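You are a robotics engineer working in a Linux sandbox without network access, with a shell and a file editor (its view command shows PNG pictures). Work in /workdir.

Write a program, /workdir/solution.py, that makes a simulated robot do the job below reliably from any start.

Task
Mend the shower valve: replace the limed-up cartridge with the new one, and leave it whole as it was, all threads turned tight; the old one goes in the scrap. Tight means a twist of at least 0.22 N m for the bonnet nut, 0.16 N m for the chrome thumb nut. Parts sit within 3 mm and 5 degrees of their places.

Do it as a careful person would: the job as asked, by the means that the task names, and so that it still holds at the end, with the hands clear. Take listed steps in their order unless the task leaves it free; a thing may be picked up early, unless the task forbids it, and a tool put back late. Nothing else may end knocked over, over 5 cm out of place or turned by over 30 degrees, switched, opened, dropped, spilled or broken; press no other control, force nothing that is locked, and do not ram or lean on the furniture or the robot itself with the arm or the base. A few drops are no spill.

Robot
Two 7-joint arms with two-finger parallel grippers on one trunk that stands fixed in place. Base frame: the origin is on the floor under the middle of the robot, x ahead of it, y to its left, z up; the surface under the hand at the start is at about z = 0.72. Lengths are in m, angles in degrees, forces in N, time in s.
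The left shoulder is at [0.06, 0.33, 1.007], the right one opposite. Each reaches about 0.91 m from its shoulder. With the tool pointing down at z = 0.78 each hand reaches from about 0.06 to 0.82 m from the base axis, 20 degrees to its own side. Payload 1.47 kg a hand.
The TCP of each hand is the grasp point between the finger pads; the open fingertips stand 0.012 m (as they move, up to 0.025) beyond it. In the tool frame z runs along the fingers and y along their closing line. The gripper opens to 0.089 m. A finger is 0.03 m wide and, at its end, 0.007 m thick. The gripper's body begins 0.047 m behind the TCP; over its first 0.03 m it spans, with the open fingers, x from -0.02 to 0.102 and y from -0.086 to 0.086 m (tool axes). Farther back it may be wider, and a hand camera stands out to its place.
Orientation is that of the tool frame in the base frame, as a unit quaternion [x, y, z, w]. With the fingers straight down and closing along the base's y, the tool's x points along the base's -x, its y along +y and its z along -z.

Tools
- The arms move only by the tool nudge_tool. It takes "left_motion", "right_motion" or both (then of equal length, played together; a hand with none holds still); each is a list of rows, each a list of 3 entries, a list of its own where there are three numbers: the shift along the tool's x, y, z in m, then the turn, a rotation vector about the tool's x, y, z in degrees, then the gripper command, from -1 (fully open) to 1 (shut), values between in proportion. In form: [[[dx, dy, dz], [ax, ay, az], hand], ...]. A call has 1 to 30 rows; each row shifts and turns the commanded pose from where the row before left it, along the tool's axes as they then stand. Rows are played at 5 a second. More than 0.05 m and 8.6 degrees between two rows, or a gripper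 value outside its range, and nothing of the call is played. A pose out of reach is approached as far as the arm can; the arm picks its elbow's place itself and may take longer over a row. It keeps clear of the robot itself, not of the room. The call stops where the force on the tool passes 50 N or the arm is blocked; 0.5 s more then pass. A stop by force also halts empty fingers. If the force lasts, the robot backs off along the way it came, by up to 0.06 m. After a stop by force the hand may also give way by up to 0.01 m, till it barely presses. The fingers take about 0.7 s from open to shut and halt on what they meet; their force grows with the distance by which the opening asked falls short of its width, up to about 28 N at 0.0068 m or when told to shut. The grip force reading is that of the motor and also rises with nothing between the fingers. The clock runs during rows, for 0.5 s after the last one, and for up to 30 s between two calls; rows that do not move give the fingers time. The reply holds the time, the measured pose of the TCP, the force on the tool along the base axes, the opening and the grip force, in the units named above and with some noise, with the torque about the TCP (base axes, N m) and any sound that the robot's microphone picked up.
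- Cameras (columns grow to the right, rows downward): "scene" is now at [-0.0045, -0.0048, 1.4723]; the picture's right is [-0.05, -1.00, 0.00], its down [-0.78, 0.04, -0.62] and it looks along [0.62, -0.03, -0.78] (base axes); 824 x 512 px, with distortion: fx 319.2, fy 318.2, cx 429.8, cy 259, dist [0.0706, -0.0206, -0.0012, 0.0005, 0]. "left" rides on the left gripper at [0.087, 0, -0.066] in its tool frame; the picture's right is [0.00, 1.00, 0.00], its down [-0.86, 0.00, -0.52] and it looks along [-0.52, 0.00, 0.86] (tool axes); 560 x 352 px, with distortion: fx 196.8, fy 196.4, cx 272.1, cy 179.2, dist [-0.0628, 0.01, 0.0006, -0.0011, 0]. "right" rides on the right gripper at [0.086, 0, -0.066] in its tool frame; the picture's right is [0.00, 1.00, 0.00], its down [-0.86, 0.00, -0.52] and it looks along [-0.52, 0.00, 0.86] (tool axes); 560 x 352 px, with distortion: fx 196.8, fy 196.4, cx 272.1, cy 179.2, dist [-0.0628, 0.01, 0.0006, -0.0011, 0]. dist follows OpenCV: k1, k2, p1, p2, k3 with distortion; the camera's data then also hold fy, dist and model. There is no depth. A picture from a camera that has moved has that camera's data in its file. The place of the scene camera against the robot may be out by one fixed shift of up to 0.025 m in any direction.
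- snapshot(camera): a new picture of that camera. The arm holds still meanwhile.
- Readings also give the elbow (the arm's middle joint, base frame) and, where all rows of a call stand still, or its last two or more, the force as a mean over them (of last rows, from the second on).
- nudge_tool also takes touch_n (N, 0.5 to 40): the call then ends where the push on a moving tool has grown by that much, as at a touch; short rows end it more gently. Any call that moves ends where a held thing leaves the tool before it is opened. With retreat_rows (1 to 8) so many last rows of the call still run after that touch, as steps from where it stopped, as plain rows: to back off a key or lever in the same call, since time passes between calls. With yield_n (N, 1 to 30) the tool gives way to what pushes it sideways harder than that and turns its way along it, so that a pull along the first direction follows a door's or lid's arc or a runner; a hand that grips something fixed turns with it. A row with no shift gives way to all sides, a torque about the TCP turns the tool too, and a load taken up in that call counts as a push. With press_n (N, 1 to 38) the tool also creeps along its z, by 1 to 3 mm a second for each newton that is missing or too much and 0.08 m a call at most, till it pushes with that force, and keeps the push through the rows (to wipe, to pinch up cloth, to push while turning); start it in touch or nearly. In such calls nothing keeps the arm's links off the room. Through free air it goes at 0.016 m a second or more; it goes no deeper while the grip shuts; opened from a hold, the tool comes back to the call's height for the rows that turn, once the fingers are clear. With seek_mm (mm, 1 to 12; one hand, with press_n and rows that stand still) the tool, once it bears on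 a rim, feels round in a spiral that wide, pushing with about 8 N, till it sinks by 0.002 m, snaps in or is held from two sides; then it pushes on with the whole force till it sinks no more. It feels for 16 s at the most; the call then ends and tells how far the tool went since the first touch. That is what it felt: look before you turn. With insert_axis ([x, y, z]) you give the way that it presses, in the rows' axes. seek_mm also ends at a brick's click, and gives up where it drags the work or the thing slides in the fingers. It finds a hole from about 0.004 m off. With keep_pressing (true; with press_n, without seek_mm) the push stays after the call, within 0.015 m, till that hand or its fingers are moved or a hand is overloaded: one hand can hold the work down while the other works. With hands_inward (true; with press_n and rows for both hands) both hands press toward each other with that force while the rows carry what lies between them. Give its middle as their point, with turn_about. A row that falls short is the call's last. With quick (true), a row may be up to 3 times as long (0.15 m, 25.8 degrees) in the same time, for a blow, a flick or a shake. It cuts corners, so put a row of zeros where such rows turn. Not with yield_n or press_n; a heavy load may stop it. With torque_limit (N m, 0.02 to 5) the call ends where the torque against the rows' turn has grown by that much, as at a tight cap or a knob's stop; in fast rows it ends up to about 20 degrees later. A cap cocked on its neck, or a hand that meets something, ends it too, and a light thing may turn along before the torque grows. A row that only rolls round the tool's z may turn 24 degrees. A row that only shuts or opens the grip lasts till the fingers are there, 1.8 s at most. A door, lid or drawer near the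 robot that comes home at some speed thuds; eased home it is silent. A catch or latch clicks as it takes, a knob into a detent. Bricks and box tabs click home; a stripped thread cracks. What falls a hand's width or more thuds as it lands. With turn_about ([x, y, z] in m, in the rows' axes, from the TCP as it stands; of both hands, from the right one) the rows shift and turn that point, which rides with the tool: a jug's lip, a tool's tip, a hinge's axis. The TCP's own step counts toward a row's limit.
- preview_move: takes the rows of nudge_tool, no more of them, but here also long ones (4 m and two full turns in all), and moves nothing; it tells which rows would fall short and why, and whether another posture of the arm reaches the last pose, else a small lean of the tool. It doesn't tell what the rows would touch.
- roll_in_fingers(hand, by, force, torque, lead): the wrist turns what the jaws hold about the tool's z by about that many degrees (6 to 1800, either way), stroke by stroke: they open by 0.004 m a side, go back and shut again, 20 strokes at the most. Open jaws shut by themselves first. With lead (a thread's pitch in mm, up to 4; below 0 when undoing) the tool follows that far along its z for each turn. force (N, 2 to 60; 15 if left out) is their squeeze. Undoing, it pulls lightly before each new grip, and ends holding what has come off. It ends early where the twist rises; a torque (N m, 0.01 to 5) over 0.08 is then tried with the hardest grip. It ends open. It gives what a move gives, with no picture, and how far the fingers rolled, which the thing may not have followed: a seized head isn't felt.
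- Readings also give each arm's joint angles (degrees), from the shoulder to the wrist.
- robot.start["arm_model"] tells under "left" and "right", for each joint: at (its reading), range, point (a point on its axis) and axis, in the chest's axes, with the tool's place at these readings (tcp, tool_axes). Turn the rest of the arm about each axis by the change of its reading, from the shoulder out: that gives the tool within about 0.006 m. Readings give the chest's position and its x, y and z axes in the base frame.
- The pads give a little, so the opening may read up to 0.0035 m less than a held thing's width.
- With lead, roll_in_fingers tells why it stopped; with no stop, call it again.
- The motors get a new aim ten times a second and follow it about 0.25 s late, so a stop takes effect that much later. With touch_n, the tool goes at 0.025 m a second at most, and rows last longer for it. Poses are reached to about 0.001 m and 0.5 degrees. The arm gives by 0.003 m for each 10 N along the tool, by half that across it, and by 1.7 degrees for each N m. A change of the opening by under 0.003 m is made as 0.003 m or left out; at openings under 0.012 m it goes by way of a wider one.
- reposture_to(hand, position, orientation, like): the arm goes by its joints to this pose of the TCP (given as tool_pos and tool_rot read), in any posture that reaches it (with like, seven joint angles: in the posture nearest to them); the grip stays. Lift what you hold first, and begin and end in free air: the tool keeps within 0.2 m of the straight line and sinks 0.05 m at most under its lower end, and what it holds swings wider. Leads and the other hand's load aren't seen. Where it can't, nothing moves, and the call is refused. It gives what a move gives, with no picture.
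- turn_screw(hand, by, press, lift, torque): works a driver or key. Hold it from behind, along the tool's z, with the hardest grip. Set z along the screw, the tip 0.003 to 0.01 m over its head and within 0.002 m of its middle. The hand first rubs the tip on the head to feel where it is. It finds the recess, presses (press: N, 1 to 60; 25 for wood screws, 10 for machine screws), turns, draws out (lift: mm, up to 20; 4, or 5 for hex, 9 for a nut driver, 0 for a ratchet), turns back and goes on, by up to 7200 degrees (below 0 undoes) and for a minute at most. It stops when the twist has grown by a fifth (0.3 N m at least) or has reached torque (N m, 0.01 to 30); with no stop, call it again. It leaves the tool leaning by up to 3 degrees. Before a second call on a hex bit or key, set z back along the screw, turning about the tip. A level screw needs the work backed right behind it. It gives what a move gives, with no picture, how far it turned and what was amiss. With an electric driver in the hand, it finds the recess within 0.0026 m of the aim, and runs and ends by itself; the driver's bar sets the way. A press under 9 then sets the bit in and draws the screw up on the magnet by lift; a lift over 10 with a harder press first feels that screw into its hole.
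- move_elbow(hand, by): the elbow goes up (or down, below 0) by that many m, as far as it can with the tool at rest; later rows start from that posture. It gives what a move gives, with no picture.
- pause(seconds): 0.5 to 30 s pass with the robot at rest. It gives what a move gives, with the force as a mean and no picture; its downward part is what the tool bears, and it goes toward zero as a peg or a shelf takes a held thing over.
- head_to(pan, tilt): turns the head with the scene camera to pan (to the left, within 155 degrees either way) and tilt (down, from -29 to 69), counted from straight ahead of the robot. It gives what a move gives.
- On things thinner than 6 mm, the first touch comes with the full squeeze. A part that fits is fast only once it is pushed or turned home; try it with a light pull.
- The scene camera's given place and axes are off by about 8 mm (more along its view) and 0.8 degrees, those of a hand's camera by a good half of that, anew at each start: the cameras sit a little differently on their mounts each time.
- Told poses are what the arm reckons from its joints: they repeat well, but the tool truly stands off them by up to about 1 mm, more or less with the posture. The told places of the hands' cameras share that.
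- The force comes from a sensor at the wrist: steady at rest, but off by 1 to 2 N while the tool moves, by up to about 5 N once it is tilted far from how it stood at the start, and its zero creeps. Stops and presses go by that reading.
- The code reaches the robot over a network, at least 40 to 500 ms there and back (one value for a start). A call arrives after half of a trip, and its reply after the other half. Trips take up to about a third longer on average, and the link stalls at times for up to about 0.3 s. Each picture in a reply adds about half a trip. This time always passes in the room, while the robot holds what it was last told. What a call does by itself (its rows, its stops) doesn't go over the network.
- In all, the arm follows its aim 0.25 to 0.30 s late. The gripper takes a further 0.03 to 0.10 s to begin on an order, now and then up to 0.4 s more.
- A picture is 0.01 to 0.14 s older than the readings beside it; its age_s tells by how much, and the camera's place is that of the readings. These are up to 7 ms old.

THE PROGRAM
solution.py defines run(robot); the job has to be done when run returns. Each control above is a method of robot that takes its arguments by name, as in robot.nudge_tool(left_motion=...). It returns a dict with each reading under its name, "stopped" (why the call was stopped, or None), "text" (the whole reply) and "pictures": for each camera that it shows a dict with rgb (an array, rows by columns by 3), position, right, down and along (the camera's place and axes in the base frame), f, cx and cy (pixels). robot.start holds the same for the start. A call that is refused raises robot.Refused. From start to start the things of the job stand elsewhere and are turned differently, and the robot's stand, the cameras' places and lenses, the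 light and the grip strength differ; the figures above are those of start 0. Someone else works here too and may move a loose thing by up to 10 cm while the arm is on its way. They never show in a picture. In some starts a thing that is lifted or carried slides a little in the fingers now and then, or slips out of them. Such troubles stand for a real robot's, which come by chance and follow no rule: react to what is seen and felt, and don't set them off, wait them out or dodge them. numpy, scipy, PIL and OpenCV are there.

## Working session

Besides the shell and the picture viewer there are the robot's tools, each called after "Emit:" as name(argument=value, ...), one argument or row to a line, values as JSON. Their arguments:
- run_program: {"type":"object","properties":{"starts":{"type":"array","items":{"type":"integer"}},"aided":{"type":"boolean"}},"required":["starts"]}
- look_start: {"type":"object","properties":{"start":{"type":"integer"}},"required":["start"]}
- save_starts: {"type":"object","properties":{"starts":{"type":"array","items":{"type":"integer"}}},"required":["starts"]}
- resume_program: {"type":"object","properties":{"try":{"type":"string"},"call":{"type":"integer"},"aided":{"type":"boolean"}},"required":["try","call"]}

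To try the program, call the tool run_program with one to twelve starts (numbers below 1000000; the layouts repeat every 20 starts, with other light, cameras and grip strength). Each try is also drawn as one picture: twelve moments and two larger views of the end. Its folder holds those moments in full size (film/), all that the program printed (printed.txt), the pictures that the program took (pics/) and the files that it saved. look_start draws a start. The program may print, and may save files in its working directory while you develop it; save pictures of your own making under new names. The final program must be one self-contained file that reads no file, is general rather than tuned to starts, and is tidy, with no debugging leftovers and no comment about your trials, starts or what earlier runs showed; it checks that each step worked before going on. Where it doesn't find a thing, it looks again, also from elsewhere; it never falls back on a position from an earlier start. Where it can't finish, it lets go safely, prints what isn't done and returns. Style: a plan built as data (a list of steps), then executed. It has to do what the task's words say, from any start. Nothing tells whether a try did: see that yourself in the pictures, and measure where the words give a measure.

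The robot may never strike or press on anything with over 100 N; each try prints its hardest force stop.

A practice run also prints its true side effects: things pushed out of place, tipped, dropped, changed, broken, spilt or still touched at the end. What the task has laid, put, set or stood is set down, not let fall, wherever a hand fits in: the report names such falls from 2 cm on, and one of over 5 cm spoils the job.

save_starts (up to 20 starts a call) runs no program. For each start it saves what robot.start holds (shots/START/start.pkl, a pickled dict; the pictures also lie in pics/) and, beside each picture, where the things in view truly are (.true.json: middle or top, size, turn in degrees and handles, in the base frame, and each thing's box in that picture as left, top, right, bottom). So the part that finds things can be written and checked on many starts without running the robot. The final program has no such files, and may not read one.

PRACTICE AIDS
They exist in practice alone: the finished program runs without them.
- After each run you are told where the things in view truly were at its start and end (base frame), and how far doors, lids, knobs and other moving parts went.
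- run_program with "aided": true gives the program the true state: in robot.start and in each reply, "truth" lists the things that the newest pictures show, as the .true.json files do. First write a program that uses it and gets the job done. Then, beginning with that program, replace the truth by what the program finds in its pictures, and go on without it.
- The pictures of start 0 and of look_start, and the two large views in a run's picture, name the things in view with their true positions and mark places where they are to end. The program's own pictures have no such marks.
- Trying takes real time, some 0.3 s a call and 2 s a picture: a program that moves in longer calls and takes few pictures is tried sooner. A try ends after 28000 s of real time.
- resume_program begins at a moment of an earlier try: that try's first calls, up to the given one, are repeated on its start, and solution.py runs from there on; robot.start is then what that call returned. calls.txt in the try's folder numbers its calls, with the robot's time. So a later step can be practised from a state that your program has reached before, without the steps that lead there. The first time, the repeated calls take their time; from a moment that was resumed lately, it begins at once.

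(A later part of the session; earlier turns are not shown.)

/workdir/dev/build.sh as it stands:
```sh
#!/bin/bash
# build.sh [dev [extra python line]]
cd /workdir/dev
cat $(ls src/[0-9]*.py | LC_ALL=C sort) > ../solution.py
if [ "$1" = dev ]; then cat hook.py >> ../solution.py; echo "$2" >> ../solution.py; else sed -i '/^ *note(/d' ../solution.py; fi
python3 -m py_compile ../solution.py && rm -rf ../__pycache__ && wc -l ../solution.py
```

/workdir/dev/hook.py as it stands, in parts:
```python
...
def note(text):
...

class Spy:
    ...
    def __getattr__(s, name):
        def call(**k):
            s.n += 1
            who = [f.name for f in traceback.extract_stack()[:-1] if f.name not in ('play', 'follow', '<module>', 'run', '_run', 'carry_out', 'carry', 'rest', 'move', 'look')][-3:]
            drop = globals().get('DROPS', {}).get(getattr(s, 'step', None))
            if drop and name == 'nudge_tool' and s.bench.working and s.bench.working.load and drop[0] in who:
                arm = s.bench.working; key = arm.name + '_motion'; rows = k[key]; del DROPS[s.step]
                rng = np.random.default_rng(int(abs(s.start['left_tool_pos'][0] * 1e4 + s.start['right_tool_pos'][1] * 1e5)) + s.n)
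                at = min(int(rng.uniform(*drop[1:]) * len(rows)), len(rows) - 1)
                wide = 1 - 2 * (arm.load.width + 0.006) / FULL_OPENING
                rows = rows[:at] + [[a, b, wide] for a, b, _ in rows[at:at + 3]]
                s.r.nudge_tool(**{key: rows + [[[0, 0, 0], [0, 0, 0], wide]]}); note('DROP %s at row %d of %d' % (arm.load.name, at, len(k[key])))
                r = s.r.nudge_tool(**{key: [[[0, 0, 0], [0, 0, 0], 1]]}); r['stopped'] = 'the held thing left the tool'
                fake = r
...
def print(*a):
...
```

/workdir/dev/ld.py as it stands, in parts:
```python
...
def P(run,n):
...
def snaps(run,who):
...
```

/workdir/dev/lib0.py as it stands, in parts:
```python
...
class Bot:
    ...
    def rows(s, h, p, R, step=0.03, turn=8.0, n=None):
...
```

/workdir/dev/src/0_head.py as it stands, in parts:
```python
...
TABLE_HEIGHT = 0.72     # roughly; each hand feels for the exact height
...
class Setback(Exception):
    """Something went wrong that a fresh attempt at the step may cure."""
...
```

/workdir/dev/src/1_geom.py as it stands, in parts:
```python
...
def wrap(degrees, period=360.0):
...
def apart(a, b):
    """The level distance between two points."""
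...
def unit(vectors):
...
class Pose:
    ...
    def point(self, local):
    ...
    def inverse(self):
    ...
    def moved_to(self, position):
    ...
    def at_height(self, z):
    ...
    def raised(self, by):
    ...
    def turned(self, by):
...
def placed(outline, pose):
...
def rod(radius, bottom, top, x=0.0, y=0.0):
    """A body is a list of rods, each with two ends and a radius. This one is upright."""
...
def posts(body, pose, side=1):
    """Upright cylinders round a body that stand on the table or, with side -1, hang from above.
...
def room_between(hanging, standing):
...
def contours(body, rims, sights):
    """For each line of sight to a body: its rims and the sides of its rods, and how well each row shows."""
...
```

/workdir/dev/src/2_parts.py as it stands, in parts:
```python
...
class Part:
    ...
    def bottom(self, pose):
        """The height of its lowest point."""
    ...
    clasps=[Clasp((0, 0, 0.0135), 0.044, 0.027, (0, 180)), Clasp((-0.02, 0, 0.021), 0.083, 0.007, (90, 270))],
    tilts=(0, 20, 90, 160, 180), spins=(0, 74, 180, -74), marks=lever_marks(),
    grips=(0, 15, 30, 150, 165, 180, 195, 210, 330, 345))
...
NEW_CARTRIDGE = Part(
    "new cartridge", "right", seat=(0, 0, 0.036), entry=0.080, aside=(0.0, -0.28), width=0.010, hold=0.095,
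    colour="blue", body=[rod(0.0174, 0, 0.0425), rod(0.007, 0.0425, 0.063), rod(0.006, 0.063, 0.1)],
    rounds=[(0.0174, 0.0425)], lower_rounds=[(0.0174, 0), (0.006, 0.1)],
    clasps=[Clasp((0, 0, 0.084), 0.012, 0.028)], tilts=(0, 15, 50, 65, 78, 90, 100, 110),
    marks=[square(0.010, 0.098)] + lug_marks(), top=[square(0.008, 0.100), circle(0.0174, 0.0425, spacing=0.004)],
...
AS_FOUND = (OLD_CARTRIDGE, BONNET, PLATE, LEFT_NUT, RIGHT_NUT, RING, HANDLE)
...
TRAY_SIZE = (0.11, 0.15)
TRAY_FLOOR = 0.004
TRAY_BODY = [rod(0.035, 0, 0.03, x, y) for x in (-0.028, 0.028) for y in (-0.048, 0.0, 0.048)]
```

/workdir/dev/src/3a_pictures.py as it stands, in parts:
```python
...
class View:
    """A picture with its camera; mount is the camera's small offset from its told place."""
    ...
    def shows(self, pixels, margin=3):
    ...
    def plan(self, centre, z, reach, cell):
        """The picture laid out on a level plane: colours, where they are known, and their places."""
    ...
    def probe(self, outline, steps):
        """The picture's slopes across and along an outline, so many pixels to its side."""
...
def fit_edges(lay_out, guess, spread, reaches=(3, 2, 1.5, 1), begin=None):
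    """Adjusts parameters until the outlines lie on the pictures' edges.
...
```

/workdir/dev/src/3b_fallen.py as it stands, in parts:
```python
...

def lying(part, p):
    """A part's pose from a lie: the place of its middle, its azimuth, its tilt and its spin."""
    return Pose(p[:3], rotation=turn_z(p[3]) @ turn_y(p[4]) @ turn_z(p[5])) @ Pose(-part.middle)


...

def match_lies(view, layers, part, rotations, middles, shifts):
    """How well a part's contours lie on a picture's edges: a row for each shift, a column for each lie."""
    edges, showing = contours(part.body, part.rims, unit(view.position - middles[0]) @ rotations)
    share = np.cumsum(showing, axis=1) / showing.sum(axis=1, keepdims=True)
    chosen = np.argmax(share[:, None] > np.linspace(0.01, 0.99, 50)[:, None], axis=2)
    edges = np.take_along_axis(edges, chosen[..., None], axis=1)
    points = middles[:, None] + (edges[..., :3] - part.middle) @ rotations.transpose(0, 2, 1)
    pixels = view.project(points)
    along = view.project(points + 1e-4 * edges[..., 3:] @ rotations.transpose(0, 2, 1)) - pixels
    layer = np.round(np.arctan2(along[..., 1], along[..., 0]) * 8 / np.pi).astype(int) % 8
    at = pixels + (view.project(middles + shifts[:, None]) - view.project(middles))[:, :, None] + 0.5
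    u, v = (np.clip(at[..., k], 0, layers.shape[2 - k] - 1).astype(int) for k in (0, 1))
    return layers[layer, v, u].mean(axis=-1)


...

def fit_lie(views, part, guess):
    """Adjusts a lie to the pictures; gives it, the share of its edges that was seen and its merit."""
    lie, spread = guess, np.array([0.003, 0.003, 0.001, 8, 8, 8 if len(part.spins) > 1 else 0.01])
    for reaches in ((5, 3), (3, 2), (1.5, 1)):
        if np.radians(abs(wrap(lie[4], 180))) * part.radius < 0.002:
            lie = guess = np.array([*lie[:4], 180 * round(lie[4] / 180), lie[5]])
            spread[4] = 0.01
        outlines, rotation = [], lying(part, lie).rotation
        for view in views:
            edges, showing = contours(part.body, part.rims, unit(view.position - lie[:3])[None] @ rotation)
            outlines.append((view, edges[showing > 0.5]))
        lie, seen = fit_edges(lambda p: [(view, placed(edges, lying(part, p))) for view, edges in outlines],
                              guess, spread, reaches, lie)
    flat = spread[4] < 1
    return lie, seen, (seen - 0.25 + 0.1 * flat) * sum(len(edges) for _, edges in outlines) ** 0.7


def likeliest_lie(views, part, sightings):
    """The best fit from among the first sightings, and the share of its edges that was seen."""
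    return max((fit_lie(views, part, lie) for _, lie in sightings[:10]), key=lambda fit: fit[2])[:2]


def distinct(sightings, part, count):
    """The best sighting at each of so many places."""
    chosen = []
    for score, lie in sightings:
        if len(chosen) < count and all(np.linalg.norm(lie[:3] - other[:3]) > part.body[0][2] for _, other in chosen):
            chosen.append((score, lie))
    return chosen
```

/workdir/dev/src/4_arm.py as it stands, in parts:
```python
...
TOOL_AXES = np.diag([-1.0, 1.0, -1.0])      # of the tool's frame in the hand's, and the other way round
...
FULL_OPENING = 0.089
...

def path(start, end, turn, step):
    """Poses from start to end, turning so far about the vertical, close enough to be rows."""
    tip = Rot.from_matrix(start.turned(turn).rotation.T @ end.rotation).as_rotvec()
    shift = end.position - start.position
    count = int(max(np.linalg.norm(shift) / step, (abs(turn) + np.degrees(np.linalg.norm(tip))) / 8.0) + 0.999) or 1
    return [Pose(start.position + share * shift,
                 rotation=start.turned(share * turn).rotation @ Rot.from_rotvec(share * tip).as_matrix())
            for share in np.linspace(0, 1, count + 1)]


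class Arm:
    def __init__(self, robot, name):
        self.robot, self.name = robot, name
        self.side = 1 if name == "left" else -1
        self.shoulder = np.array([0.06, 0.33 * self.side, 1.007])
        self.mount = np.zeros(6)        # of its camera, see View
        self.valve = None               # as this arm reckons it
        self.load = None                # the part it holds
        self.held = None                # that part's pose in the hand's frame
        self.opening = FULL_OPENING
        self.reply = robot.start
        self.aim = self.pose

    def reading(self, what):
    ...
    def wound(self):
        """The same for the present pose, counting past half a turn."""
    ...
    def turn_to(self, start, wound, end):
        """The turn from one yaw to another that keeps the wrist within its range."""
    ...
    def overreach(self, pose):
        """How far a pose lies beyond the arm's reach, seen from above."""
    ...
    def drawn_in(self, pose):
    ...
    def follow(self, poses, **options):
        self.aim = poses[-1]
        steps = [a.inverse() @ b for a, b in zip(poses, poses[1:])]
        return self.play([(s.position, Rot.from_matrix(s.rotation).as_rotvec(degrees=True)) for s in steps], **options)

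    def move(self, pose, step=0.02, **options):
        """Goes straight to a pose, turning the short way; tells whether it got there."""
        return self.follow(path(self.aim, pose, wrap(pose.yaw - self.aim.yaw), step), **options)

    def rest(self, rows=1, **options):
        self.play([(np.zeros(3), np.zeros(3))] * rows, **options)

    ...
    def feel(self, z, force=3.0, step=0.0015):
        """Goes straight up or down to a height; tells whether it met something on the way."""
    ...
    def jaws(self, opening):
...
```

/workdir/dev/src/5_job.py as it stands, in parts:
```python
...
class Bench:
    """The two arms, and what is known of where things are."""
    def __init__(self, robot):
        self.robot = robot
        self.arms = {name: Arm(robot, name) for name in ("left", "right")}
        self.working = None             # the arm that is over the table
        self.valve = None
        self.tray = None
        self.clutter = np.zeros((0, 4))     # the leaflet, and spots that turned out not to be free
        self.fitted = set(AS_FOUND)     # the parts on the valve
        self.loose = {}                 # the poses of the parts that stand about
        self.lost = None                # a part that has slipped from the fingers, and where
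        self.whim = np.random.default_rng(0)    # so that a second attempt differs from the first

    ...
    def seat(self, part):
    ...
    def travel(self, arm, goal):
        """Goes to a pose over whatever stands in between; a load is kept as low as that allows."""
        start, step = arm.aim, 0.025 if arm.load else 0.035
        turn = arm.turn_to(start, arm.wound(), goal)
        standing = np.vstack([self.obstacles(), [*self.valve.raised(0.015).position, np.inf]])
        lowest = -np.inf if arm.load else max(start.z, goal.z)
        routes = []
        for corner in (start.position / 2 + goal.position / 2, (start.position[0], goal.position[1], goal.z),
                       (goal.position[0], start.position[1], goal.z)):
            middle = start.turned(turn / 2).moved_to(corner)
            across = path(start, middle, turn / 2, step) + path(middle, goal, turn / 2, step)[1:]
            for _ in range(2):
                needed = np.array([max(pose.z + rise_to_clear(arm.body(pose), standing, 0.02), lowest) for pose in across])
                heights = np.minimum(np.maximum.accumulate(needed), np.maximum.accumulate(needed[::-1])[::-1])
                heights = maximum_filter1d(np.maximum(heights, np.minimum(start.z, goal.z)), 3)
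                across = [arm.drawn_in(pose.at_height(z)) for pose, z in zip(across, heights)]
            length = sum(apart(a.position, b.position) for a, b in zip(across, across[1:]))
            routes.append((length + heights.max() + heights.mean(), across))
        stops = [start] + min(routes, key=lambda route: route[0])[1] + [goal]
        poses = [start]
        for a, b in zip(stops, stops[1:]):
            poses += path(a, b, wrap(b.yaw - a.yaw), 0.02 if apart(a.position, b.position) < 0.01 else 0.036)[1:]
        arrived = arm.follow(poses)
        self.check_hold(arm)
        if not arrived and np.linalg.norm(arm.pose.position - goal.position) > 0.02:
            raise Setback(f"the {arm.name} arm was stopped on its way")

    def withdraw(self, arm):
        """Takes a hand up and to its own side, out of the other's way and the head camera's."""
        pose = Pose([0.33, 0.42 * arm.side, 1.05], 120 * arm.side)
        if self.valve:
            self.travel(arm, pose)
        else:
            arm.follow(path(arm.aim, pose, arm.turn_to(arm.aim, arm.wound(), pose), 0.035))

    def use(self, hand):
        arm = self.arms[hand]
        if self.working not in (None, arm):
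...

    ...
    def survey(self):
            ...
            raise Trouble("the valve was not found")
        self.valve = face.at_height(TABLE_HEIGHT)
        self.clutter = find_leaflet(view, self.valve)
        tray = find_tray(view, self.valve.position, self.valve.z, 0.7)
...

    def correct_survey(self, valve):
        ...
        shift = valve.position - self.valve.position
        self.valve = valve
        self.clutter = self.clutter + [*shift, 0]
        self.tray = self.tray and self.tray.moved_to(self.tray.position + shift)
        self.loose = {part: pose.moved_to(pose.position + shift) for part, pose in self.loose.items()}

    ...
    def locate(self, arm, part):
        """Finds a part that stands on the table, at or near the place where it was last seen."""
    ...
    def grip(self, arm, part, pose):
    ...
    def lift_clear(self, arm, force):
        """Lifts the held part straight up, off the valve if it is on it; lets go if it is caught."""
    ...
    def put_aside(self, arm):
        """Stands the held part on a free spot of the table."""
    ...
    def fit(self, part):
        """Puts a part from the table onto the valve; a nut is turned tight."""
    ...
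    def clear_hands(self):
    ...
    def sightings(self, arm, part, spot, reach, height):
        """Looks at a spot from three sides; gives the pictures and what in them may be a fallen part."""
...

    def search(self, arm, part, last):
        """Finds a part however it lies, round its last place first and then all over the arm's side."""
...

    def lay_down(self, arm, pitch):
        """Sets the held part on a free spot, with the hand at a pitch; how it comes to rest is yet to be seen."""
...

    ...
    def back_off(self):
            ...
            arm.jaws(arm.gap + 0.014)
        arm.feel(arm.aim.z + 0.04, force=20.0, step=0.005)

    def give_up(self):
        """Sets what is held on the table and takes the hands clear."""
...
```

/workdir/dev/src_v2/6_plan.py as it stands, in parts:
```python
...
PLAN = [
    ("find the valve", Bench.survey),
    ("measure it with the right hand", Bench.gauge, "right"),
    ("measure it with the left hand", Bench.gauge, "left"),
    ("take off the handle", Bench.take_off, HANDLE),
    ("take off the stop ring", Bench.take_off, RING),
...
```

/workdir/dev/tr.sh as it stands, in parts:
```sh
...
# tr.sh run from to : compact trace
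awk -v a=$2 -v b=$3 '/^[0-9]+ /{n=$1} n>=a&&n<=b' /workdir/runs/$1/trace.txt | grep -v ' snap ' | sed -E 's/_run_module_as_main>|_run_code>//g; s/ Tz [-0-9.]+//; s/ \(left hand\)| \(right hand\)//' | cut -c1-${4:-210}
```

View /workdir/pics/a.png

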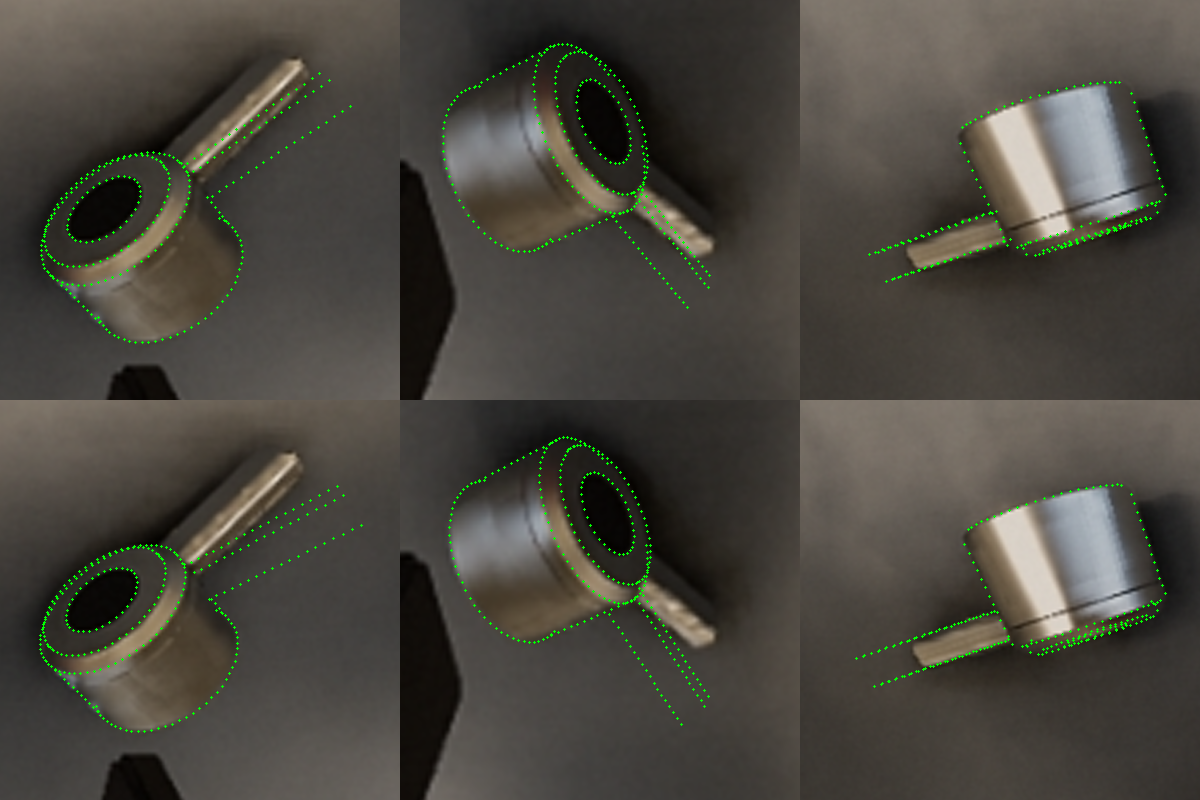

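```bash
cd /workdir/dev; python3 - <<'EOF'
p='src/2_parts.py'; s=open(p).read()
s=s.replace("spins=(0, 74, 180, -74)","spins=(0, 106, 180, -106)")
s=s.replace('''TRAY_BODY = [rod(0.035, 0, 0.03, x, y) for x in (-0.028, 0.028) for y in (-0.048, 0.0, 0.048)]''',
'''TRAY_CORNERS = [(x * TRAY_SIZE[0], y * TRAY_SIZE[1], 0.025) for x, y in ((.5, .5), (.5, -.5), (-.5, -.5), (-.5, .5))]
TRAY_BODY = ([(TRAY_CORNERS[k - 1], TRAY_CORNERS[k], 0.005) for k in range(4)]
             + [rod(0.035, 0, TRAY_FLOOR, x, y) for x in (-0.022, 0.022) for y in (-0.042, 0.0, 0.042)])''')
open(p,'w').write(s)
p='src/3b_fallen.py'; s=open(p).read()
s=s.replace('''def match_lies(''','''def balance(angles):
    """Weights for an outline's points that give all directions the same say, so straight edges score nothing."""
    doubled, weight = np.exp(2j * angles), np.full(angles.shape, 1 / angles.shape[-1])
    for _ in range(3):
        weight /= 1 + 0.9 * np.real(doubled * np.sum(weight / doubled, axis=-1, keepdims=True))
        weight /= weight.sum(axis=-1, keepdims=True)
    return weight


def match_lies(''')
s=s.replace('''    layer = np.round(np.arctan2(along[..., 1], along[..., 0]) * 8 / np.pi).astype(int) % 8
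''','''    angles = np.arctan2(along[..., 1], along[..., 0])
''')
s=s.replace('''    return layers[layer, v, u].mean(axis=-1)''','''    return np.sum(layers[np.round(angles * 8 / np.pi).astype(int) % 8, v, u] * balance(angles), axis=-1)''')
open(p,'w').write(s)
EOF
cat t_f3.py | head -40; cat > t_d1.py <<'EOF'
from ld import *
# close-view triples of run 023 with what was looked at
import re
def triples(run):
    S=snaps(run,'sightings'); out=[]
    for k in range(0,len(S)-2):
        if S[k+2]-S[k]>6: continue
        if out and S[k]<=out[-1][-1]: continue
        out.append(S[k:k+3])
    return out
if __name__=='__main__':
  for run in ('023_start0','023_start1','023_start4','023_start5'):
    n=0
    for t in triples(run):
        V=[P(run,k) for k in t]; z=np.mean([v.position[2] for v in V])
        n+=z<0.93
    print(run,len(triples(run)),n)
EOF
python3 t_d1.py
```

```text
from ld import *
import ast
CASES=[]
for s in range(6):
    run=f'021_start{s}'; Ls=open(f'/workdir/runs/{run}/trace.txt').read().split('\n')
    for i,l in enumerate(Ls):
        if 'FELL' in l:
            t=ast.literal_eval(l.split('FELL ')[1])
            if t['centre'][2]<0.7: continue
            before=[int(x.split()[0]) for x in Ls[:i] if ' snap ' in x][-3:]; after=[int(x.split()[0]) for x in Ls[i:] if ' snap ' in x][:3]
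            CASES.append((run,t,before,after))
if __name__=='__main__':
    T=[]; seen={}
    for run,t,b,a in CASES:
        k=(t['name'],round(t['tilt']/90)); seen[k]=seen.get(k,0)+1
        if seen[k]>1 and not (k[1]==2 and seen[k]==2): continue
        print(run,t['name'],t['tilt'])
        for n in a:
            v=P(run,n); c=np.array([t['centre']]); half=max(t['size'])*0.75*197/np.linalg.norm(c-v.position)
            T.append(cv2.resize(crop(v,c,half=half,S=270/(2*half)),(270,270)))
    save(T,6)
023_start0 14 6
023_start1 22 2
023_start4 22 5
023_start5 47 15
```

```bash
cd /workdir/dev; python3 - <<'EOF'
p='src/3b_fallen.py'; s=open(p).read()
s=s.replace('''def lying(part, p):''','''def find_changes(before, after, valve, known, cell=0.003):
    """The places where one head picture shows something that an earlier one did not, but for known posts."""
    def contrast(image):
        return cv2.GaussianBlur(np.abs(image - cv2.GaussianBlur(image, (0, 0), 8)).max(axis=-1), (0, 0), 1.5)

    (old, shown, places), (new, _, _) = (view.plan(valve.position, valve.z + 0.01, 0.7, cell)
                                         for view in (before, after))
    old, new = np.log(old.clip(0) + 20), np.log(new.clip(0) + 20)
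    change = np.minimum(contrast(new - old), contrast(new)) * shown
    found = []
    for at in zip(*np.nonzero((change == cv2.dilate(change, np.ones((11, 11)))) & (change > 0.03))):
        sight = (after.position - places[at]) / (after.position[2] - places[at][2])
        ray = np.array([(*(places[at] + sight * rise), 0.012) for rise in np.arange(-0.012, 0.15, 0.005)])
        if room_between(ray, known) > 0:
            found.append((change[at], places[at]))
    note(f"changes {[(round(float(c), 3), p[:2].round(3).tolist()) for c, p in sorted(found, key=lambda f: -f[0])[:6]]}")
    return [place for _, place in sorted(found, key=lambda sighting: -sighting[0])]


def lying(part, p):''')
a=s.index("def fit_lie("); b=s.index("def distinct(")
s=s[:a]+'''def fit_lie(views, part, guess):
    """Adjusts a lie to the pictures; gives it, how clearly it shows there, and its merit against other lies."""
    lie, spread = guess, np.array([0.003, 0.003, 0.001, 8, 8, 8 if len(part.spins) > 1 else 0.01])
    for reaches in ((5, 3), (3, 2), (1.5, 1)):
        if np.radians(abs(wrap(lie[4], 180))) * part.radius < 0.002:
            lie = guess = np.array([*lie[:4], 180 * round(lie[4] / 180), lie[5]])
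            spread[4] = 0.01
        outlines, rotation = [], lying(part, lie).rotation
        for view in views:
            edges, showing = contours(part.body, part.rims, unit(view.position - lie[:3])[None] @ rotation)
            outlines.append((view, edges[showing > 0.5]))
        lie, seen = fit_edges(lambda p: [(view, placed(edges, lying(part, p))) for view, edges in outlines],
                              guess, spread, reaches, lie)
    clear = np.mean([clarity(view, placed(edges, lying(part, lie))) for view, edges in outlines])
    flat = spread[4] < 1
    return lie, clear, (seen - 0.25 + 0.1 * flat) * sum(len(edges) for _, edges in outlines) ** 0.7


def clarity(view, outline):
    """How well an outline lies on a picture's edges in all directions, from -1 to 1."""
    pixels, normal, across, askew = view.probe(outline, np.zeros(1))
    match = ((across ** 2 - askew ** 2) / (across ** 2 + askew ** 2 + 20))[:, 0] * view.shows(pixels)
    return float(match @ balance(np.arctan2(normal[:, 1], normal[:, 0])))


def likeliest_lie(views, part, sightings):
    """The best fit from among the first sightings, and how clearly it shows."""
    return max((fit_lie(views, part, lie) for _, lie in sightings[:12]), key=lambda fit: fit[2])[:2]


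'''+s[b:]
open(p,'w').write(s)

p='src/4_arm.py'; s=open(p).read()
s=s.replace('''        self.opening = FULL_OPENING
        self.reply = robot.start
''','''        self.opening = FULL_OPENING
        self.posture = None             # its joint angles when first withdrawn
        self.reply = robot.start
''')
s=s.replace('''    def rest(self,''','''    def reposture(self, pose):
        """Goes by the joints to a pose, in the arm's first posture."""
        self.reply = self.robot.reposture_to(
            hand=self.name, position=pose.position.tolist(), like=self.posture,
            orientation=Rot.from_matrix(pose.rotation @ TOOL_AXES).as_quat().tolist())
        self.aim = self.pose

    def rest(self,''')
open(p,'w').write(s)

p='src/5_job.py'; s=open(p).read()
s=s.replace('''        self.valve = None
        self.tray = None
''','''        self.overview = None            # the head camera's picture of how it all began
        self.valve = None
        self.tray = None
''')
s=s.replace('''            middle = start.turned(turn / 2).moved_to(corner)
            across = path(start, middle, turn / 2, step) + path(middle, goal, turn / 2, step)[1:]
''','''            stops = [start, *levelled(start), Pose(corner, start.yaw + turn / 2), *levelled(goal), goal]
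            across = [start] + [pose for a, b in zip(stops, stops[1:]) for pose in path(a, b, step)]
''')
s=s.replace('''        start, step = arm.aim, 0.025 if arm.load else 0.035
''','''        def levelled(pose):
            return [Pose(pose.position, pose.yaw)] if pose.tilt > 10 else []

        start, step = arm.aim, 0.025 if arm.load else 0.035
''')
s=s.replace('''        poses = [start]
        for a, b in zip(stops, stops[1:]):
            poses += path(a, b, wrap(b.yaw - a.yaw), 0.02 if apart(a.position, b.position) < 0.01 else 0.036)[1:]
        arrived = arm.follow(poses)
''','''        arrived = arm.follow([pose for a, b in zip(stops, stops[1:])
                              for pose in path(a, b, 0.02 if apart(a.position, b.position) < 0.01 else 0.036)])
''')
a=s.index("        if self.valve:\n            self.travel(arm, pose)"); b=s.index("    def use(")
s=s[:a]+'''        if arm.posture is None:
            middle = arm.aim.turned(arm.turn_to(arm.aim, arm.wound(), pose) / 2)
            middle = middle.moved_to(middle.position / 2 + pose.position / 2)
            arm.follow(path(arm.aim, middle, 0.035) + path(middle, pose, 0.035))
            arm.posture = list(arm.reading("joint angles"))
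        elif arm.reading("joint angles")[5] * arm.posture[5] < 0:      # the wrist has flipped over
            arm.move(arm.drawn_in(arm.aim.at_height(pose.z + 0.05)))
            arm.move(arm.aim.moved_to(pose.position).raised(0.05))
            arm.reposture(pose)
        else:
            self.travel(arm, pose)

'''+s[b:]
s=s.replace('''        self.valve = face.at_height(TABLE_HEIGHT)
''','''        self.overview, self.valve = view, face.at_height(TABLE_HEIGHT)
''')
s=s.replace('''        self.valve = valve
        self.clutter''','''        self.valve = valve
        self.overview.position += shift
        self.clutter''')
a=s.index("    def search("); b=s.index("    def lay_down(")
s=s[:a]+'''    def examine(self, arm, part, spot):
        """The pose of a fallen part that lies at a spot, from close by, or None."""
        for reach in (part.span + 0.012, 0.6 * part.span):
            views, found = self.sightings(arm, part, spot, reach, max(0.09, 1.6 * part.span))
            lie, clear = likeliest_lie(views, part, found) if found else (None, 0.0)
            note(f"close {lie is not None and lie.round(4).tolist()} {clear:.2f}")
            if clear < 0.2:
                return None
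            spot, missed = np.array([*lie[:2], max(part.bottom(lying(part, lie)), self.valve.z)]), spot
            if np.linalg.norm(spot - missed) < 0.02:
                break
        return lying(part, lie) if clear > 0.3 else None

    def leads(self, arm, part, last):
        """Spots where a lost part may lie: what is new to the head camera, then what the hand's camera makes out."""
        self.clear_hands()
        view = View(self.robot.snapshot(camera="scene")["pictures"]["scene"])
        view.position = self.overview.position
        known = [posts(other.body, self.seat(other)) for other in AS_FOUND]
        known += [posts(other.body, pose) for other, pose in self.loose.items()]
        places = find_changes(self.overview, view, self.valve, np.vstack(known))
        self.use(arm.name).jaws(FULL_OPENING)
        yield from [place - (0, 0, 0.01) for place in places if arm.overreach(Pose(place)) < 0.06][:4]
        for spot in (self.valve.position, last.at_height(self.valve.z).position):
            views, found = self.sightings(arm, part, spot, 0.15, 0.23)
            fits = sorted((fit_lie(views, part, lie) for _, lie in distinct(found, part, 8)), key=lambda fit: -fit[1])
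            note(f"wide {[(f[0].round(3).tolist(), round(f[1], 2)) for f in fits[:4]]}")
            yield from [np.array([*lie[:2], part.bottom(lying(part, lie))]) for lie, clear, _ in fits[:3] if clear > 0.2]

    def search(self, arm, part, last):
        """Finds a part however it lies."""
        for spot in self.leads(arm, part, last):
            pose = self.examine(arm, part, spot)
            if pose:
                return pose
        raise Setback(f"the {part.name} was not found")

'''+s[b:]
s=s.replace('''        arm.feel(arm.aim.z + 0.04, force=20.0, step=0.005)
''','''        joint = arm.side * arm.reading("joint angles")[6]
        unwind = -15 * np.sign(joint) if abs(joint) > 170 else 0
        arm.move(arm.aim.raised(0.04).turned(unwind), 0.005, touch_n=20.0)
''')
open(p,'w').write(s)

p='src/4_arm.py'; s=open(p).read()
a=s.index("def path("); b=s.index("class Arm:")
s=s[:a]+'''def path(start, end, step):
    """The poses after start on the short way to end, close enough together to be rows."""
    turn, shift = wrap(end.yaw - start.yaw), end.position - start.position
    tip = Rot.from_matrix(start.turned(turn).rotation.T @ end.rotation).as_rotvec()
    count = int(max(np.linalg.norm(shift) / step, (abs(turn) + np.degrees(np.linalg.norm(tip))) / 8.0) + 0.999) or 1
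    return [Pose(start.position + share * shift,
                 rotation=start.turned(share * turn).rotation @ Rot.from_rotvec(share * tip).as_matrix())
            for share in np.linspace(0, 1, count + 1)[1:]]


'''+s[b:]
s=s.replace('''        self.aim = poses[-1]
        steps = [a.inverse() @ b for a, b in zip(poses, poses[1:])]
''','''        steps = [a.inverse() @ b for a, b in zip([self.aim] + poses, poses)]
        self.aim = poses[-1]
''')
s=s.replace("self.follow(path(self.aim, pose, wrap(pose.yaw - self.aim.yaw), step), **options)","self.follow(path(self.aim, pose, step), **options)")
open(p,'w').write(s)
EOF
grep -n "path(" src/*.py
cat > x_drop.py <<'EOF'
DROPS={}
def _again(self,part):
    arm=self.use(part.hand)
    if not arm.load and self.robot.step in DROPS:
        self.grip(arm,part,self.locate(arm,part)); self.lift_clear(arm,12)
        self.travel(arm,Pose(self.valve.point([self.whim.uniform(-0.02,0.05),arm.side*self.whim.uniform(0.17,0.3),0.17]),arm.aim.yaw)@Pose())
        self.put_aside(arm)
    if arm.load: self.put_aside(arm)
_P=PLAN[:3]
for w,f,part in PLAN[3:10]+[('new cartridge',None,NEW_CARTRIDGE)]:
    if f: _P.append((w,Bench.take_off,part)); DROPS[w]=('travel',0.15,0.9)
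    for k in range(1): _P.append((f'again {k} {part.name}',_again,part)); DROPS[_P[-1][0]]=('put_aside',0.0,0.5)
PLAN[:]=_P
_co=carry_out
def carry_out(bench,words,*a):
    try: _co(bench,words,*a)
    except Trouble as t:
        print('TROUBLE',words,t); bench.give_up(); part=a[-1]; bench.lost=None; bench.fitted.discard(part)
        for w in list(DROPS):
            if w.endswith(part.name): del DROPS[w]
ATTEMPTS=3
EOF
sed -i "s/if drop and name == 'nudge_tool' and s.bench.working and s.bench.working.load and drop\[0\] in who:/if drop and name == 'nudge_tool' and s.bench.working and s.bench.working.load and drop[0] in who and who[-1] == 'travel':/" hook.py
./build.sh dev "$(cat x_drop.py)"
```

```text
src/4_arm.py:64:def path(start, end, step):
src/4_arm.py:161:        return self.follow(path(self.aim, pose, step), **options)
src/5_job.py:57:            across = [start] + [pose for a, b in zip(stops, stops[1:]) for pose in path(a, b, step)]
src/5_job.py:67:                              for pose in path(a, b, 0.02 if apart(a.position, b.position) < 0.01 else 0.036)])
src/5_job.py:78:            arm.follow(path(arm.aim, middle, 0.035) + path(middle, pose, 0.035))
1718 ../solution.py
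```

Emit:
run_program(
  starts=[0,1,5,6],
  aided=true,
)

```text
start 0: the program ran to its end; ended at 763 s after 269 calls; force stops 1, the hardest at 56 N; side effects: none; picture: runs/024_start0/film.png
truly, at the start (base frame, m): new cartridge middle [0.526, -0.301, 0.77], turned -111.0 degrees; face plate middle [0.525, -0.05, 0.814], turned -90.0 degrees; shower handle middle [0.505, -0.05, 0.85], turned -90.0 degrees; chrome thumb nut middle [0.525, 0.01, 0.814], turned -90.0 degrees; chrome thumb nut middle [0.525, -0.11, 0.814], turned -90.0 degrees; scrap top [0.685, 0.31, 0.724], turned -90.0 degrees
truly, at the end (base frame, m): new cartridge middle [0.526, -0.301, 0.77], turned -111.0 degrees; face plate middle [0.525, -0.05, 0.814], turned -90.0 degrees; stop ring middle [0.544, -0.013, 0.823], turned 102.0 degrees; shower handle middle [0.575, 0.194, 0.735], turned 52.0 degrees; chrome thumb nut middle [0.525, 0.01, 0.814], turned -90.0 degrees; chrome thumb nut middle [0.454, -0.3, 0.727], turned 153.0 degrees; limed-up cartridge middle [0.523, -0.05, 0.806], turned -89.0 degrees; scrap top [0.685, 0.31, 0.724], turned -90.0 degrees
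take off the handle: the handle slipped out of the fingers
again 0 handle: the handle slipped out of the fingers
take off the stop ring: the stop ring slipped out of the fingers
take off the stop ring: the left arm was stopped on its way
take off the stop ring: the fingers met something on their way down to the stop ring
TROUBLE take off the stop ring 3 attempts failed
undo the left thumb nut: the fingers met something on their way down to the left thumb nut
undo the left thumb nut: the fingers met something on their way down to the left thumb nut
undo the left thumb nut: the fingers met something on their way down to the left thumb nut
TROUBLE undo the left thumb nut 3 attempts failed
undo the right thumb nut: the right thumb nut slipped out of the fingers
undo the right thumb nut: the right arm was stopped on its way
undo the right thumb nut: the right arm was stopped on its way
TROUBLE undo the right thumb nut 3 attempts failed
take off the face plate: the face plate slipped out of the fingers
take off the face plate: the left arm was stopped on its way
take off the face plate: the left arm was stopped on its way
TROUBLE take off the face plate 3 attempts failed
undo the bonnet nut: the left arm was stopped on its way
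undo the bonnet nut: the left arm was stopped on its way
undo the bonnet nut: the left arm was stopped on its way
TROUBLE undo the bonnet nut 3 attempts failed
put the old cartridge in the scrap: the old cartridge slipped out of the fingers
put the old cartridge in the scrap: the left arm was stopped on its way
put the old cartridge in the scrap: the left arm was stopped on its way
TROUBLE put the old cartridge in the scrap 3 attempts failed
again 0 new cartridge: the left arm was stopped on its way
again 0 new cartridge: the left arm was stopped on its way
again 0 new cartridge: the left arm was stopped on its way
TROUBLE again 0 new cartridge 3 attempts failed
The valve is mended.

start 1: the program ran to its end; ended at 356 s after 185 calls; force stops 0; side effects: valve handle on the floor; picture: runs/024_start1/film.png
truly, at the start (base frame, m): new cartridge middle [0.62, -0.126, 0.77], turned 96.0 degrees; face plate middle [0.575, 0.05, 0.814], turned -90.0 degrees; stop ring middle [0.575, 0.05, 0.83], turned -90.0 degrees; shower handle middle [0.555, 0.05, 0.85], turned -90.0 degrees; chrome thumb nut middle [0.575, 0.11, 0.814], turned -90.0 degrees; chrome thumb nut middle [0.575, -0.01, 0.814], turned -90.0 degrees; scrap top [0.735, 0.41, 0.724], turned -90.0 degrees
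truly, at the end (base frame, m): new cartridge middle [0.62, -0.126, 0.77], turned 96.0 degrees; face plate middle [0.575, 0.05, 0.814], turned -90.0 degrees; stop ring middle [0.591, 0.094, 0.824], turned 96.0 degrees; chrome thumb nut middle [0.575, 0.11, 0.814], turned -90.0 degrees; chrome thumb nut middle [0.575, -0.01, 0.814], turned -90.0 degrees; limed-up cartridge middle [0.573, 0.05, 0.806], turned -90.0 degrees; scrap top [0.735, 0.41, 0.724], turned -90.0 degrees
take off the handle: the handle slipped out of the fingers
take off the handle: the left arm was stopped on its way
take off the handle: the left arm was stopped on its way
TROUBLE take off the handle 3 attempts failed
take off the stop ring: the stop ring slipped out of the fingers
take off the stop ring: the left arm was stopped on its way
take off the stop ring: the left arm was stopped on its way
TROUBLE take off the stop ring 3 attempts failed
undo the left thumb nut: the left arm was stopped on its way
undo the left thumb nut: the left arm was stopped on its way
undo the left thumb nut: the left arm was stopped on its way
TROUBLE undo the left thumb nut 3 attempts failed
undo the right thumb nut: the left arm was stopped on its way
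undo the right thumb nut: the left arm was stopped on its way
undo the right thumb nut: the left arm was stopped on its way
TROUBLE undo the right thumb nut 3 attempts failed
again 0 right thumb nut: the left arm was stopped on its way
again 0 right thumb nut: the left arm was stopped on its way
again 0 right thumb nut: the left arm was stopped on its way
TROUBLE again 0 right thumb nut 3 attempts failed
take off the face plate: the left arm was stopped on its way
take off the face plate: the left arm was stopped on its way
take off the face plate: the left arm was stopped on its way
TROUBLE take off the face plate 3 attempts failed
undo the bonnet nut: the left arm was stopped on its way
undo the bonnet nut: the left arm was stopped on its way
undo the bonnet nut: the left arm was stopped on its way
TROUBLE undo the bonnet nut 3 attempts failed
put the old cartridge in the scrap: the left arm was stopped on its way
put the old cartridge in the scrap: the left arm was stopped on its way
put the old cartridge in the scrap: the left arm was stopped on its way
TROUBLE put the old cartridge in the scrap 3 attempts failed
again 0 new cartridge: the left arm was stopped on its way
again 0 new cartridge: the left arm was stopped on its way
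again 0 new cartridge: the left arm was stopped on its way
TROUBLE again 0 new cartridge 3 attempts failed
The valve is mended.

start 5: the program ran to its end; ended at 3096 s after 952 calls; force stops 2, the hardest at 66 N; side effects: valve worn was dropped, not set down; picture: runs/024_start5/film.png
truly, at the start (base frame, m): new cartridge middle [0.408, -0.257, 0.77], turned -103.0 degrees; face plate middle [0.475, -0.05, 0.814], turned -90.0 degrees; stop ring middle [0.475, -0.05, 0.83], turned -90.0 degrees; shower handle middle [0.455, -0.05, 0.85], turned -90.0 degrees; chrome thumb nut middle [0.475, 0.01, 0.814], turned -90.0 degrees; chrome thumb nut middle [0.475, -0.11, 0.814], turned -90.0 degrees; scrap top [0.635, 0.31, 0.724], turned -90.0 degrees; scrap tray middle [0.635, 0.31, 0.735], turned -90.0 degrees; shower valve leaflet middle [0.736, -0.121, 0.853], turned -87.0 degrees
truly, at the end (base frame, m): 
take off the handle: the handle slipped out of the fingers
again 0 handle: the handle no longer stands where it stood
again 0 handle: the handle slipped out of the fingers
take off the stop ring: the stop ring slipped out of the fingers
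again 0 stop ring: the stop ring slipped out of the fingers
undo the left thumb nut: the left thumb nut slipped out of the fingers
again 0 left thumb nut: the left thumb nut slipped out of the fingers
again 0 left thumb nut: the fingers met something on their way down to the left thumb nut
again 0 left thumb nut: the fingers met something on their way down to the left thumb nut
TROUBLE again 0 left thumb nut 3 attempts failed
undo the right thumb nut: the right thumb nut slipped out of the fingers
undo the right thumb nut: the right arm was stopped on its way
undo the right thumb nut: the right thumb nut did not come free
TROUBLE undo the right thumb nut 3 attempts failed
take off the face plate: the face plate slipped out of the fingers
again 0 face plate: the face plate slipped out of the fingers
undo the bonnet nut: the bonnet nut slipped out of the fingers
undo the bonnet nut: the left arm was stopped on its way
undo the bonnet nut: the fingers met something on their way down to the bonnet nut
TROUBLE undo the bonnet nut 3 attempts failed
put the old cartridge in the scrap: the old cartridge slipped out of the fingers
again 0 old cartridge: the old cartridge slipped out of the fingers
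again 0 old cartridge: the fingers met something on their way down to the old cartridge
again 0 old cartridge: the fingers met something on their way down to the old cartridge
TROUBLE again 0 old cartridge 3 attempts failed
again 0 new cartridge: the new cartridge slipped out of the fingers
again 0 new cartridge: the right arm was stopped on its way
again 0 new cartridge: the right arm was stopped on its way
TROUBLE again 0 new cartridge 3 attempts failed
The valve is mended.

start 6: the program ran to its end; ended at 853 s after 303 calls; force stops 0; side effects: valve handle on the floor; picture: runs/024_start6/film.png
truly, at the start (base frame, m): new cartridge middle [0.697, -0.141, 0.77], turned 169.0 degrees; face plate middle [0.575, 0.05, 0.814], turned -90.0 degrees; stop ring middle [0.575, 0.05, 0.83], turned -90.0 degrees; shower handle middle [0.555, 0.05, 0.85], turned -90.0 degrees; chrome thumb nut middle [0.575, 0.11, 0.814], turned -90.0 degrees; chrome thumb nut middle [0.575, -0.01, 0.814], turned -90.0 degrees; scrap top [0.735, 0.41, 0.724], turned -90.0 degrees
truly, at the end (base frame, m): new cartridge middle [0.601, -0.238, 0.77], turned -171.0 degrees; face plate middle [0.575, 0.05, 0.814], turned -90.0 degrees; stop ring middle [0.594, 0.486, 0.725], turned -58.0 degrees; shower handle middle [0.388, -0.162, 0.015], turned 61.0 degrees; chrome thumb nut middle [0.65, 0.413, 0.731], turned 149.0 degrees; chrome thumb nut middle [0.575, -0.01, 0.814], turned -89.0 degrees; limed-up cartridge middle [0.573, 0.05, 0.806], turned -89.0 degrees; scrap top [0.735, 0.41, 0.724], turned -90.0 degrees; shower valve leaflet middle [0.872, 0.073, 0.853], turned -90.0 degrees
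take off the handle: the handle slipped out of the fingers
take off the handle: the left arm was stopped on its way
take off the handle: the left arm was stopped on its way
TROUBLE take off the handle 3 attempts failed
take off the stop ring: the stop ring slipped out of the fingers
again 0 stop ring: the stop ring slipped out of the fingers
undo the left thumb nut: the left thumb nut slipped out of the fingers
undo the left thumb nut: the left arm was stopped on its way
undo the left thumb nut: the left arm was stopped on its way
TROUBLE undo the left thumb nut 3 attempts failed
undo the right thumb nut: the left arm was stopped on its way
undo the right thumb nut: the left arm was stopped on its way
undo the right thumb nut: the left arm was stopped on its way
TROUBLE undo the right thumb nut 3 attempts failed
again 0 right thumb nut: the left arm was stopped on its way
again 0 right thumb nut: the left arm was stopped on its way
again 0 right thumb nut: the left arm was stopped on its way
TROUBLE again 0 right thumb nut 3 attempts failed
take off the face plate: the face plate slipped out of the fingers
take off the face plate: the left arm was stopped on its way
take off the face plate: the left arm was stopped on its way
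TROUBLE take off the face plate 3 attempts failed
undo the bonnet nut: the fingers met something on their way down to the bonnet nut
undo the bonnet nut: the fingers met something on their way down to the bonnet nut
undo the bonnet nut: the fingers met something on their way down to the bonnet nut
TROUBLE undo the bonnet nut 3 attempts failed
put the old cartridge in the scrap: the old cartridge did not come free
put the old cartridge in the scrap: the old cartridge did not come free
put the old cartridge in the scrap: the old cartridge slipped out of the fingers
TROUBLE put the old cartridge in the scrap 3 attempts failed
again 0 new cartridge: the new cartridge slipped out of the fingers
The valve is mended.
```

```bash
cd /workdir/runs; for s in 0 1 5 6; do echo "#### $s"; grep -E -B1 'PRINT.*stopped on its way' 024_start$s/trace.txt | grep -E '^[0-9]' | sed -E 's/_run_module_as_main>|_run_code>//g; s/ Tz [-0-9.]+//; s/ hand out of reach, approached as far as the arm can//; s/\(1 is at the shoulder\)//' | cut -c1-260 | head -7; done
```

```text
#### 0
86 t227 l examine>sightings>travel p 0.1424 0.4117 0.9945 e -0.2 0.0 99.7 F -0.7 0.1 0.3 g 0.0888 0 j7 -148 left: row 15 (row 15: the arm would meet the robot's body; short by 0.018 m and 0.0 degrees)
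178 t616 r examine>sightings>travel p 0.6106 -0.7182 0.8073 e -3.7 4.0 82.9 F -0.6 0.3 0.3 g 0.0884 0 j7 86 stops so far: 1, the hardest at 56 N | stopped in row 9 (right hand): the force on the tool passed its limit at 56 N (the readings are from after the st
188 t645 r examine>sightings>travel p 0.5378 -0.7419 0.8092 e 0.6 -0.0 -134.7 F -0.4 -0.4 0.1 g 0.0884 0 j7 -56 the right forearm leant on something, up to 40 N | hardest press of base, trunk or arm so far: 37 N | stops so far: 2, the hardest at 56 N | stopped
209 t690 l examine>sightings>travel p 0.1346 0.4614 0.8447 e 0.1 0.0 144.4 F -0.3 0.2 0.9 g 0.0888 0 j7 -54 left: row 1 (row 1: the arm would meet the robot's body; short by 0.006 m and 0.0 degrees) | hardest press of base, trunk or arm so far: 37 N | stops so
211 t693 l clear_hands>withdraw>travel p 0.1346 0.4617 0.8556 e 0.0 0.0 144.4 F -0.2 0.3 0.4 g 0.0888 0 j7 -42 left: row 1 (row 1: the arm would meet the robot's body; short by 0.019 m and 0.0 degrees) | hardest press of base, trunk or arm so far: 37 N | stops
218 t700 l lift_off>grip>travel p 0.1450 0.4478 0.8557 e 0.0 0.0 143.0 F -0.1 0.2 0.7 g 0.0688 0 j7 -40 left: row 2 (row 2: the arm would meet the robot's body; short by 0.015 m and 1.0 degrees) | hardest press of base, trunk or arm so far: 37 N | stops so far
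221 t702 l lift_off>grip>travel p 0.1448 0.4480 0.8569 e -0.0 0.1 143.0 F -0.3 0.3 0.7 g 0.0688 0 j7 -40 left: row 2 (row 2: the arm would meet the robot's body; short by 0.035 m and 3.0 degrees) | hardest press of base, trunk or arm so far: 37 N | stops so fa
#### 1
59 t173 l examine>sightings>travel p 0.1793 -0.2741 0.8214 e -0.2 -0.0 89.5 F 0.4 0.2 0.1 g 0.0887 0 j7 -27 left: row 3 (row 3: the arm would meet the robot's body; short by 0.034 m and 7.0 degrees)
61 t176 l clear_hands>withdraw>travel p 0.1792 -0.2743 0.8366 e -0.2 -0.0 89.6 F 0.4 0.2 -0.3 g 0.0887 0 j7 -26 left: row 1 (row 1: the arm would meet the other arm; short by 0.019 m and 0.0 degrees)
94 t256 l examine>sightings>travel p 0.1812 -0.2606 0.8129 e 0.1 0.2 63.8 F 0.1 0.1 -0.1 g 0.0887 0 j7 -50 left: row 4 (row 4: the arm would meet the robot's body; short by 0.016 m and 4.0 degrees)
96 t258 l clear_hands>withdraw>travel p 0.1812 -0.2602 0.8280 e 0.1 0.4 63.8 F 0.2 0.1 -0.1 g 0.0887 0 j7 -50 left: row 1 (row 1: the arm would meet the other arm; short by 0.019 m and 0.0 degrees)
103 t267 l lift_off>grip>travel p 0.1812 -0.2602 0.8280 e 0.1 0.4 63.8 F -0.1 0.0 0.2 g 0.0396 0 j7 -50 left: row 1 (row 1: the arm would meet the other arm; short by 0.014 m and 0.0 degrees)
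106 t270 l lift_off>grip>travel p 0.1812 -0.2602 0.8280 e 0.1 0.4 63.8 F -0.1 0.1 -0.1 g 0.0396 0 j7 -50 left: row 1 (row 1: the arm would meet the other arm; short by 0.014 m and 0.0 degrees)
109 t273 l lift_off>grip>travel p 0.1812 -0.2602 0.8280 e 0.1 0.4 63.8 F -0.1 -0.2 -0.2 g 0.0396 0 j7 -50 left: row 1 (row 1: the arm would meet the other arm; short by 0.014 m and 0.0 degrees)
#### 5
430 t1595 r examine>sightings>travel p 0.1609 -0.4535 0.8110 e 0.1 -0.1 67.6 F -0.2 0.5 0.4 g 0.0888 0 j7 110 right: row 7 (row 7: joint 2, 4 at its end ; short by 0.005 m and 8.0 degrees)
638 t2298 l examine>sightings>travel p 0.6774 0.0538 0.9410 e 0.1 0.5 146.4 F -0.2 -0.2 -0.1 g 0.0888 0 j7 13 left: row 8 (row 8: joint 1 at its end ; short by 0.005 m and 0.0 degrees)
854 t2895 r examine>sightings>travel p 0.6269 -0.7118 0.8480 e 0.1 0.3 80.0 F 0.0 0.8 0.9 g 0.0888 0 j7 43 stops so far: 1, the hardest at 66 N | stopped in row 2 (right hand): the force on the tool passed its limit at 66 N (the readings are from after the sto
937 t3088 r examine>sightings>travel p 0.6156 -0.7395 0.8507 e 4.6 2.4 175.2 F -0.7 2.1 1.1 g 0.0888 0 j7 -58 stops so far: 2, the hardest at 66 N | stopped in row 6 (right hand): the force on the tool passed its limit at 50 N (the readings are from after the 
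#### 6
54 t143 l examine>sightings>travel p 0.1822 -0.2814 0.8252 e 0.1 0.2 88.1 F 0.2 -0.7 -0.2 g 0.0888 0 j7 -30 left: row 3 (row 3: the arm would meet the robot's body; short by 0.025 m and 5.0 degrees)
56 t146 l clear_hands>withdraw>travel p 0.1822 -0.2811 0.8351 e 0.1 0.4 88.2 F -0.1 -0.3 -0.5 g 0.0888 0 j7 -30 left: row 1 (row 1: the arm would meet the other arm; short by 0.02 m and 0.0 degrees)
162 t569 l examine>sightings>travel p 0.1905 -0.2548 0.8090 e -0.3 0.1 120.8 F 0.5 0.3 -0.5 g 0.0888 0 j7 1 left: row 4 (row 4: the arm would meet the robot's body; short by 0.026 m and 5.0 degrees)
164 t573 l clear_hands>withdraw>travel p 0.1911 -0.2547 0.8452 e -0.2 0.1 120.9 F 0.4 -0.2 -0.1 g 0.0888 0 j7 2 left: row 1 (row 1: the arm would meet the other arm; short by 0.019 m and 0.0 degrees)
170 t579 l use>withdraw>travel p 0.1911 -0.2547 0.8452 e -0.2 0.1 120.9 F 0.4 -0.1 -0.3 g 0.0888 0 j7 2 left: row 1 (row 1: the arm would meet the other arm; short by 0.019 m and 0.0 degrees)
172 t581 l use>withdraw>travel p 0.1911 -0.2547 0.8452 e -0.2 0.1 120.9 F 0.5 0.0 -0.2 g 0.0888 0 j7 2 left: row 1 (row 1: the arm would meet the other arm; short by 0.019 m and 0.0 degrees)
174 t583 l use>withdraw>travel p 0.1911 -0.2547 0.8452 e -0.2 0.1 120.9 F 0.4 -0.3 -0.2 g 0.0888 0 j7 2 left: row 1 (row 1: the arm would meet the other arm; short by 0.019 m and 0.0 degrees)
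```

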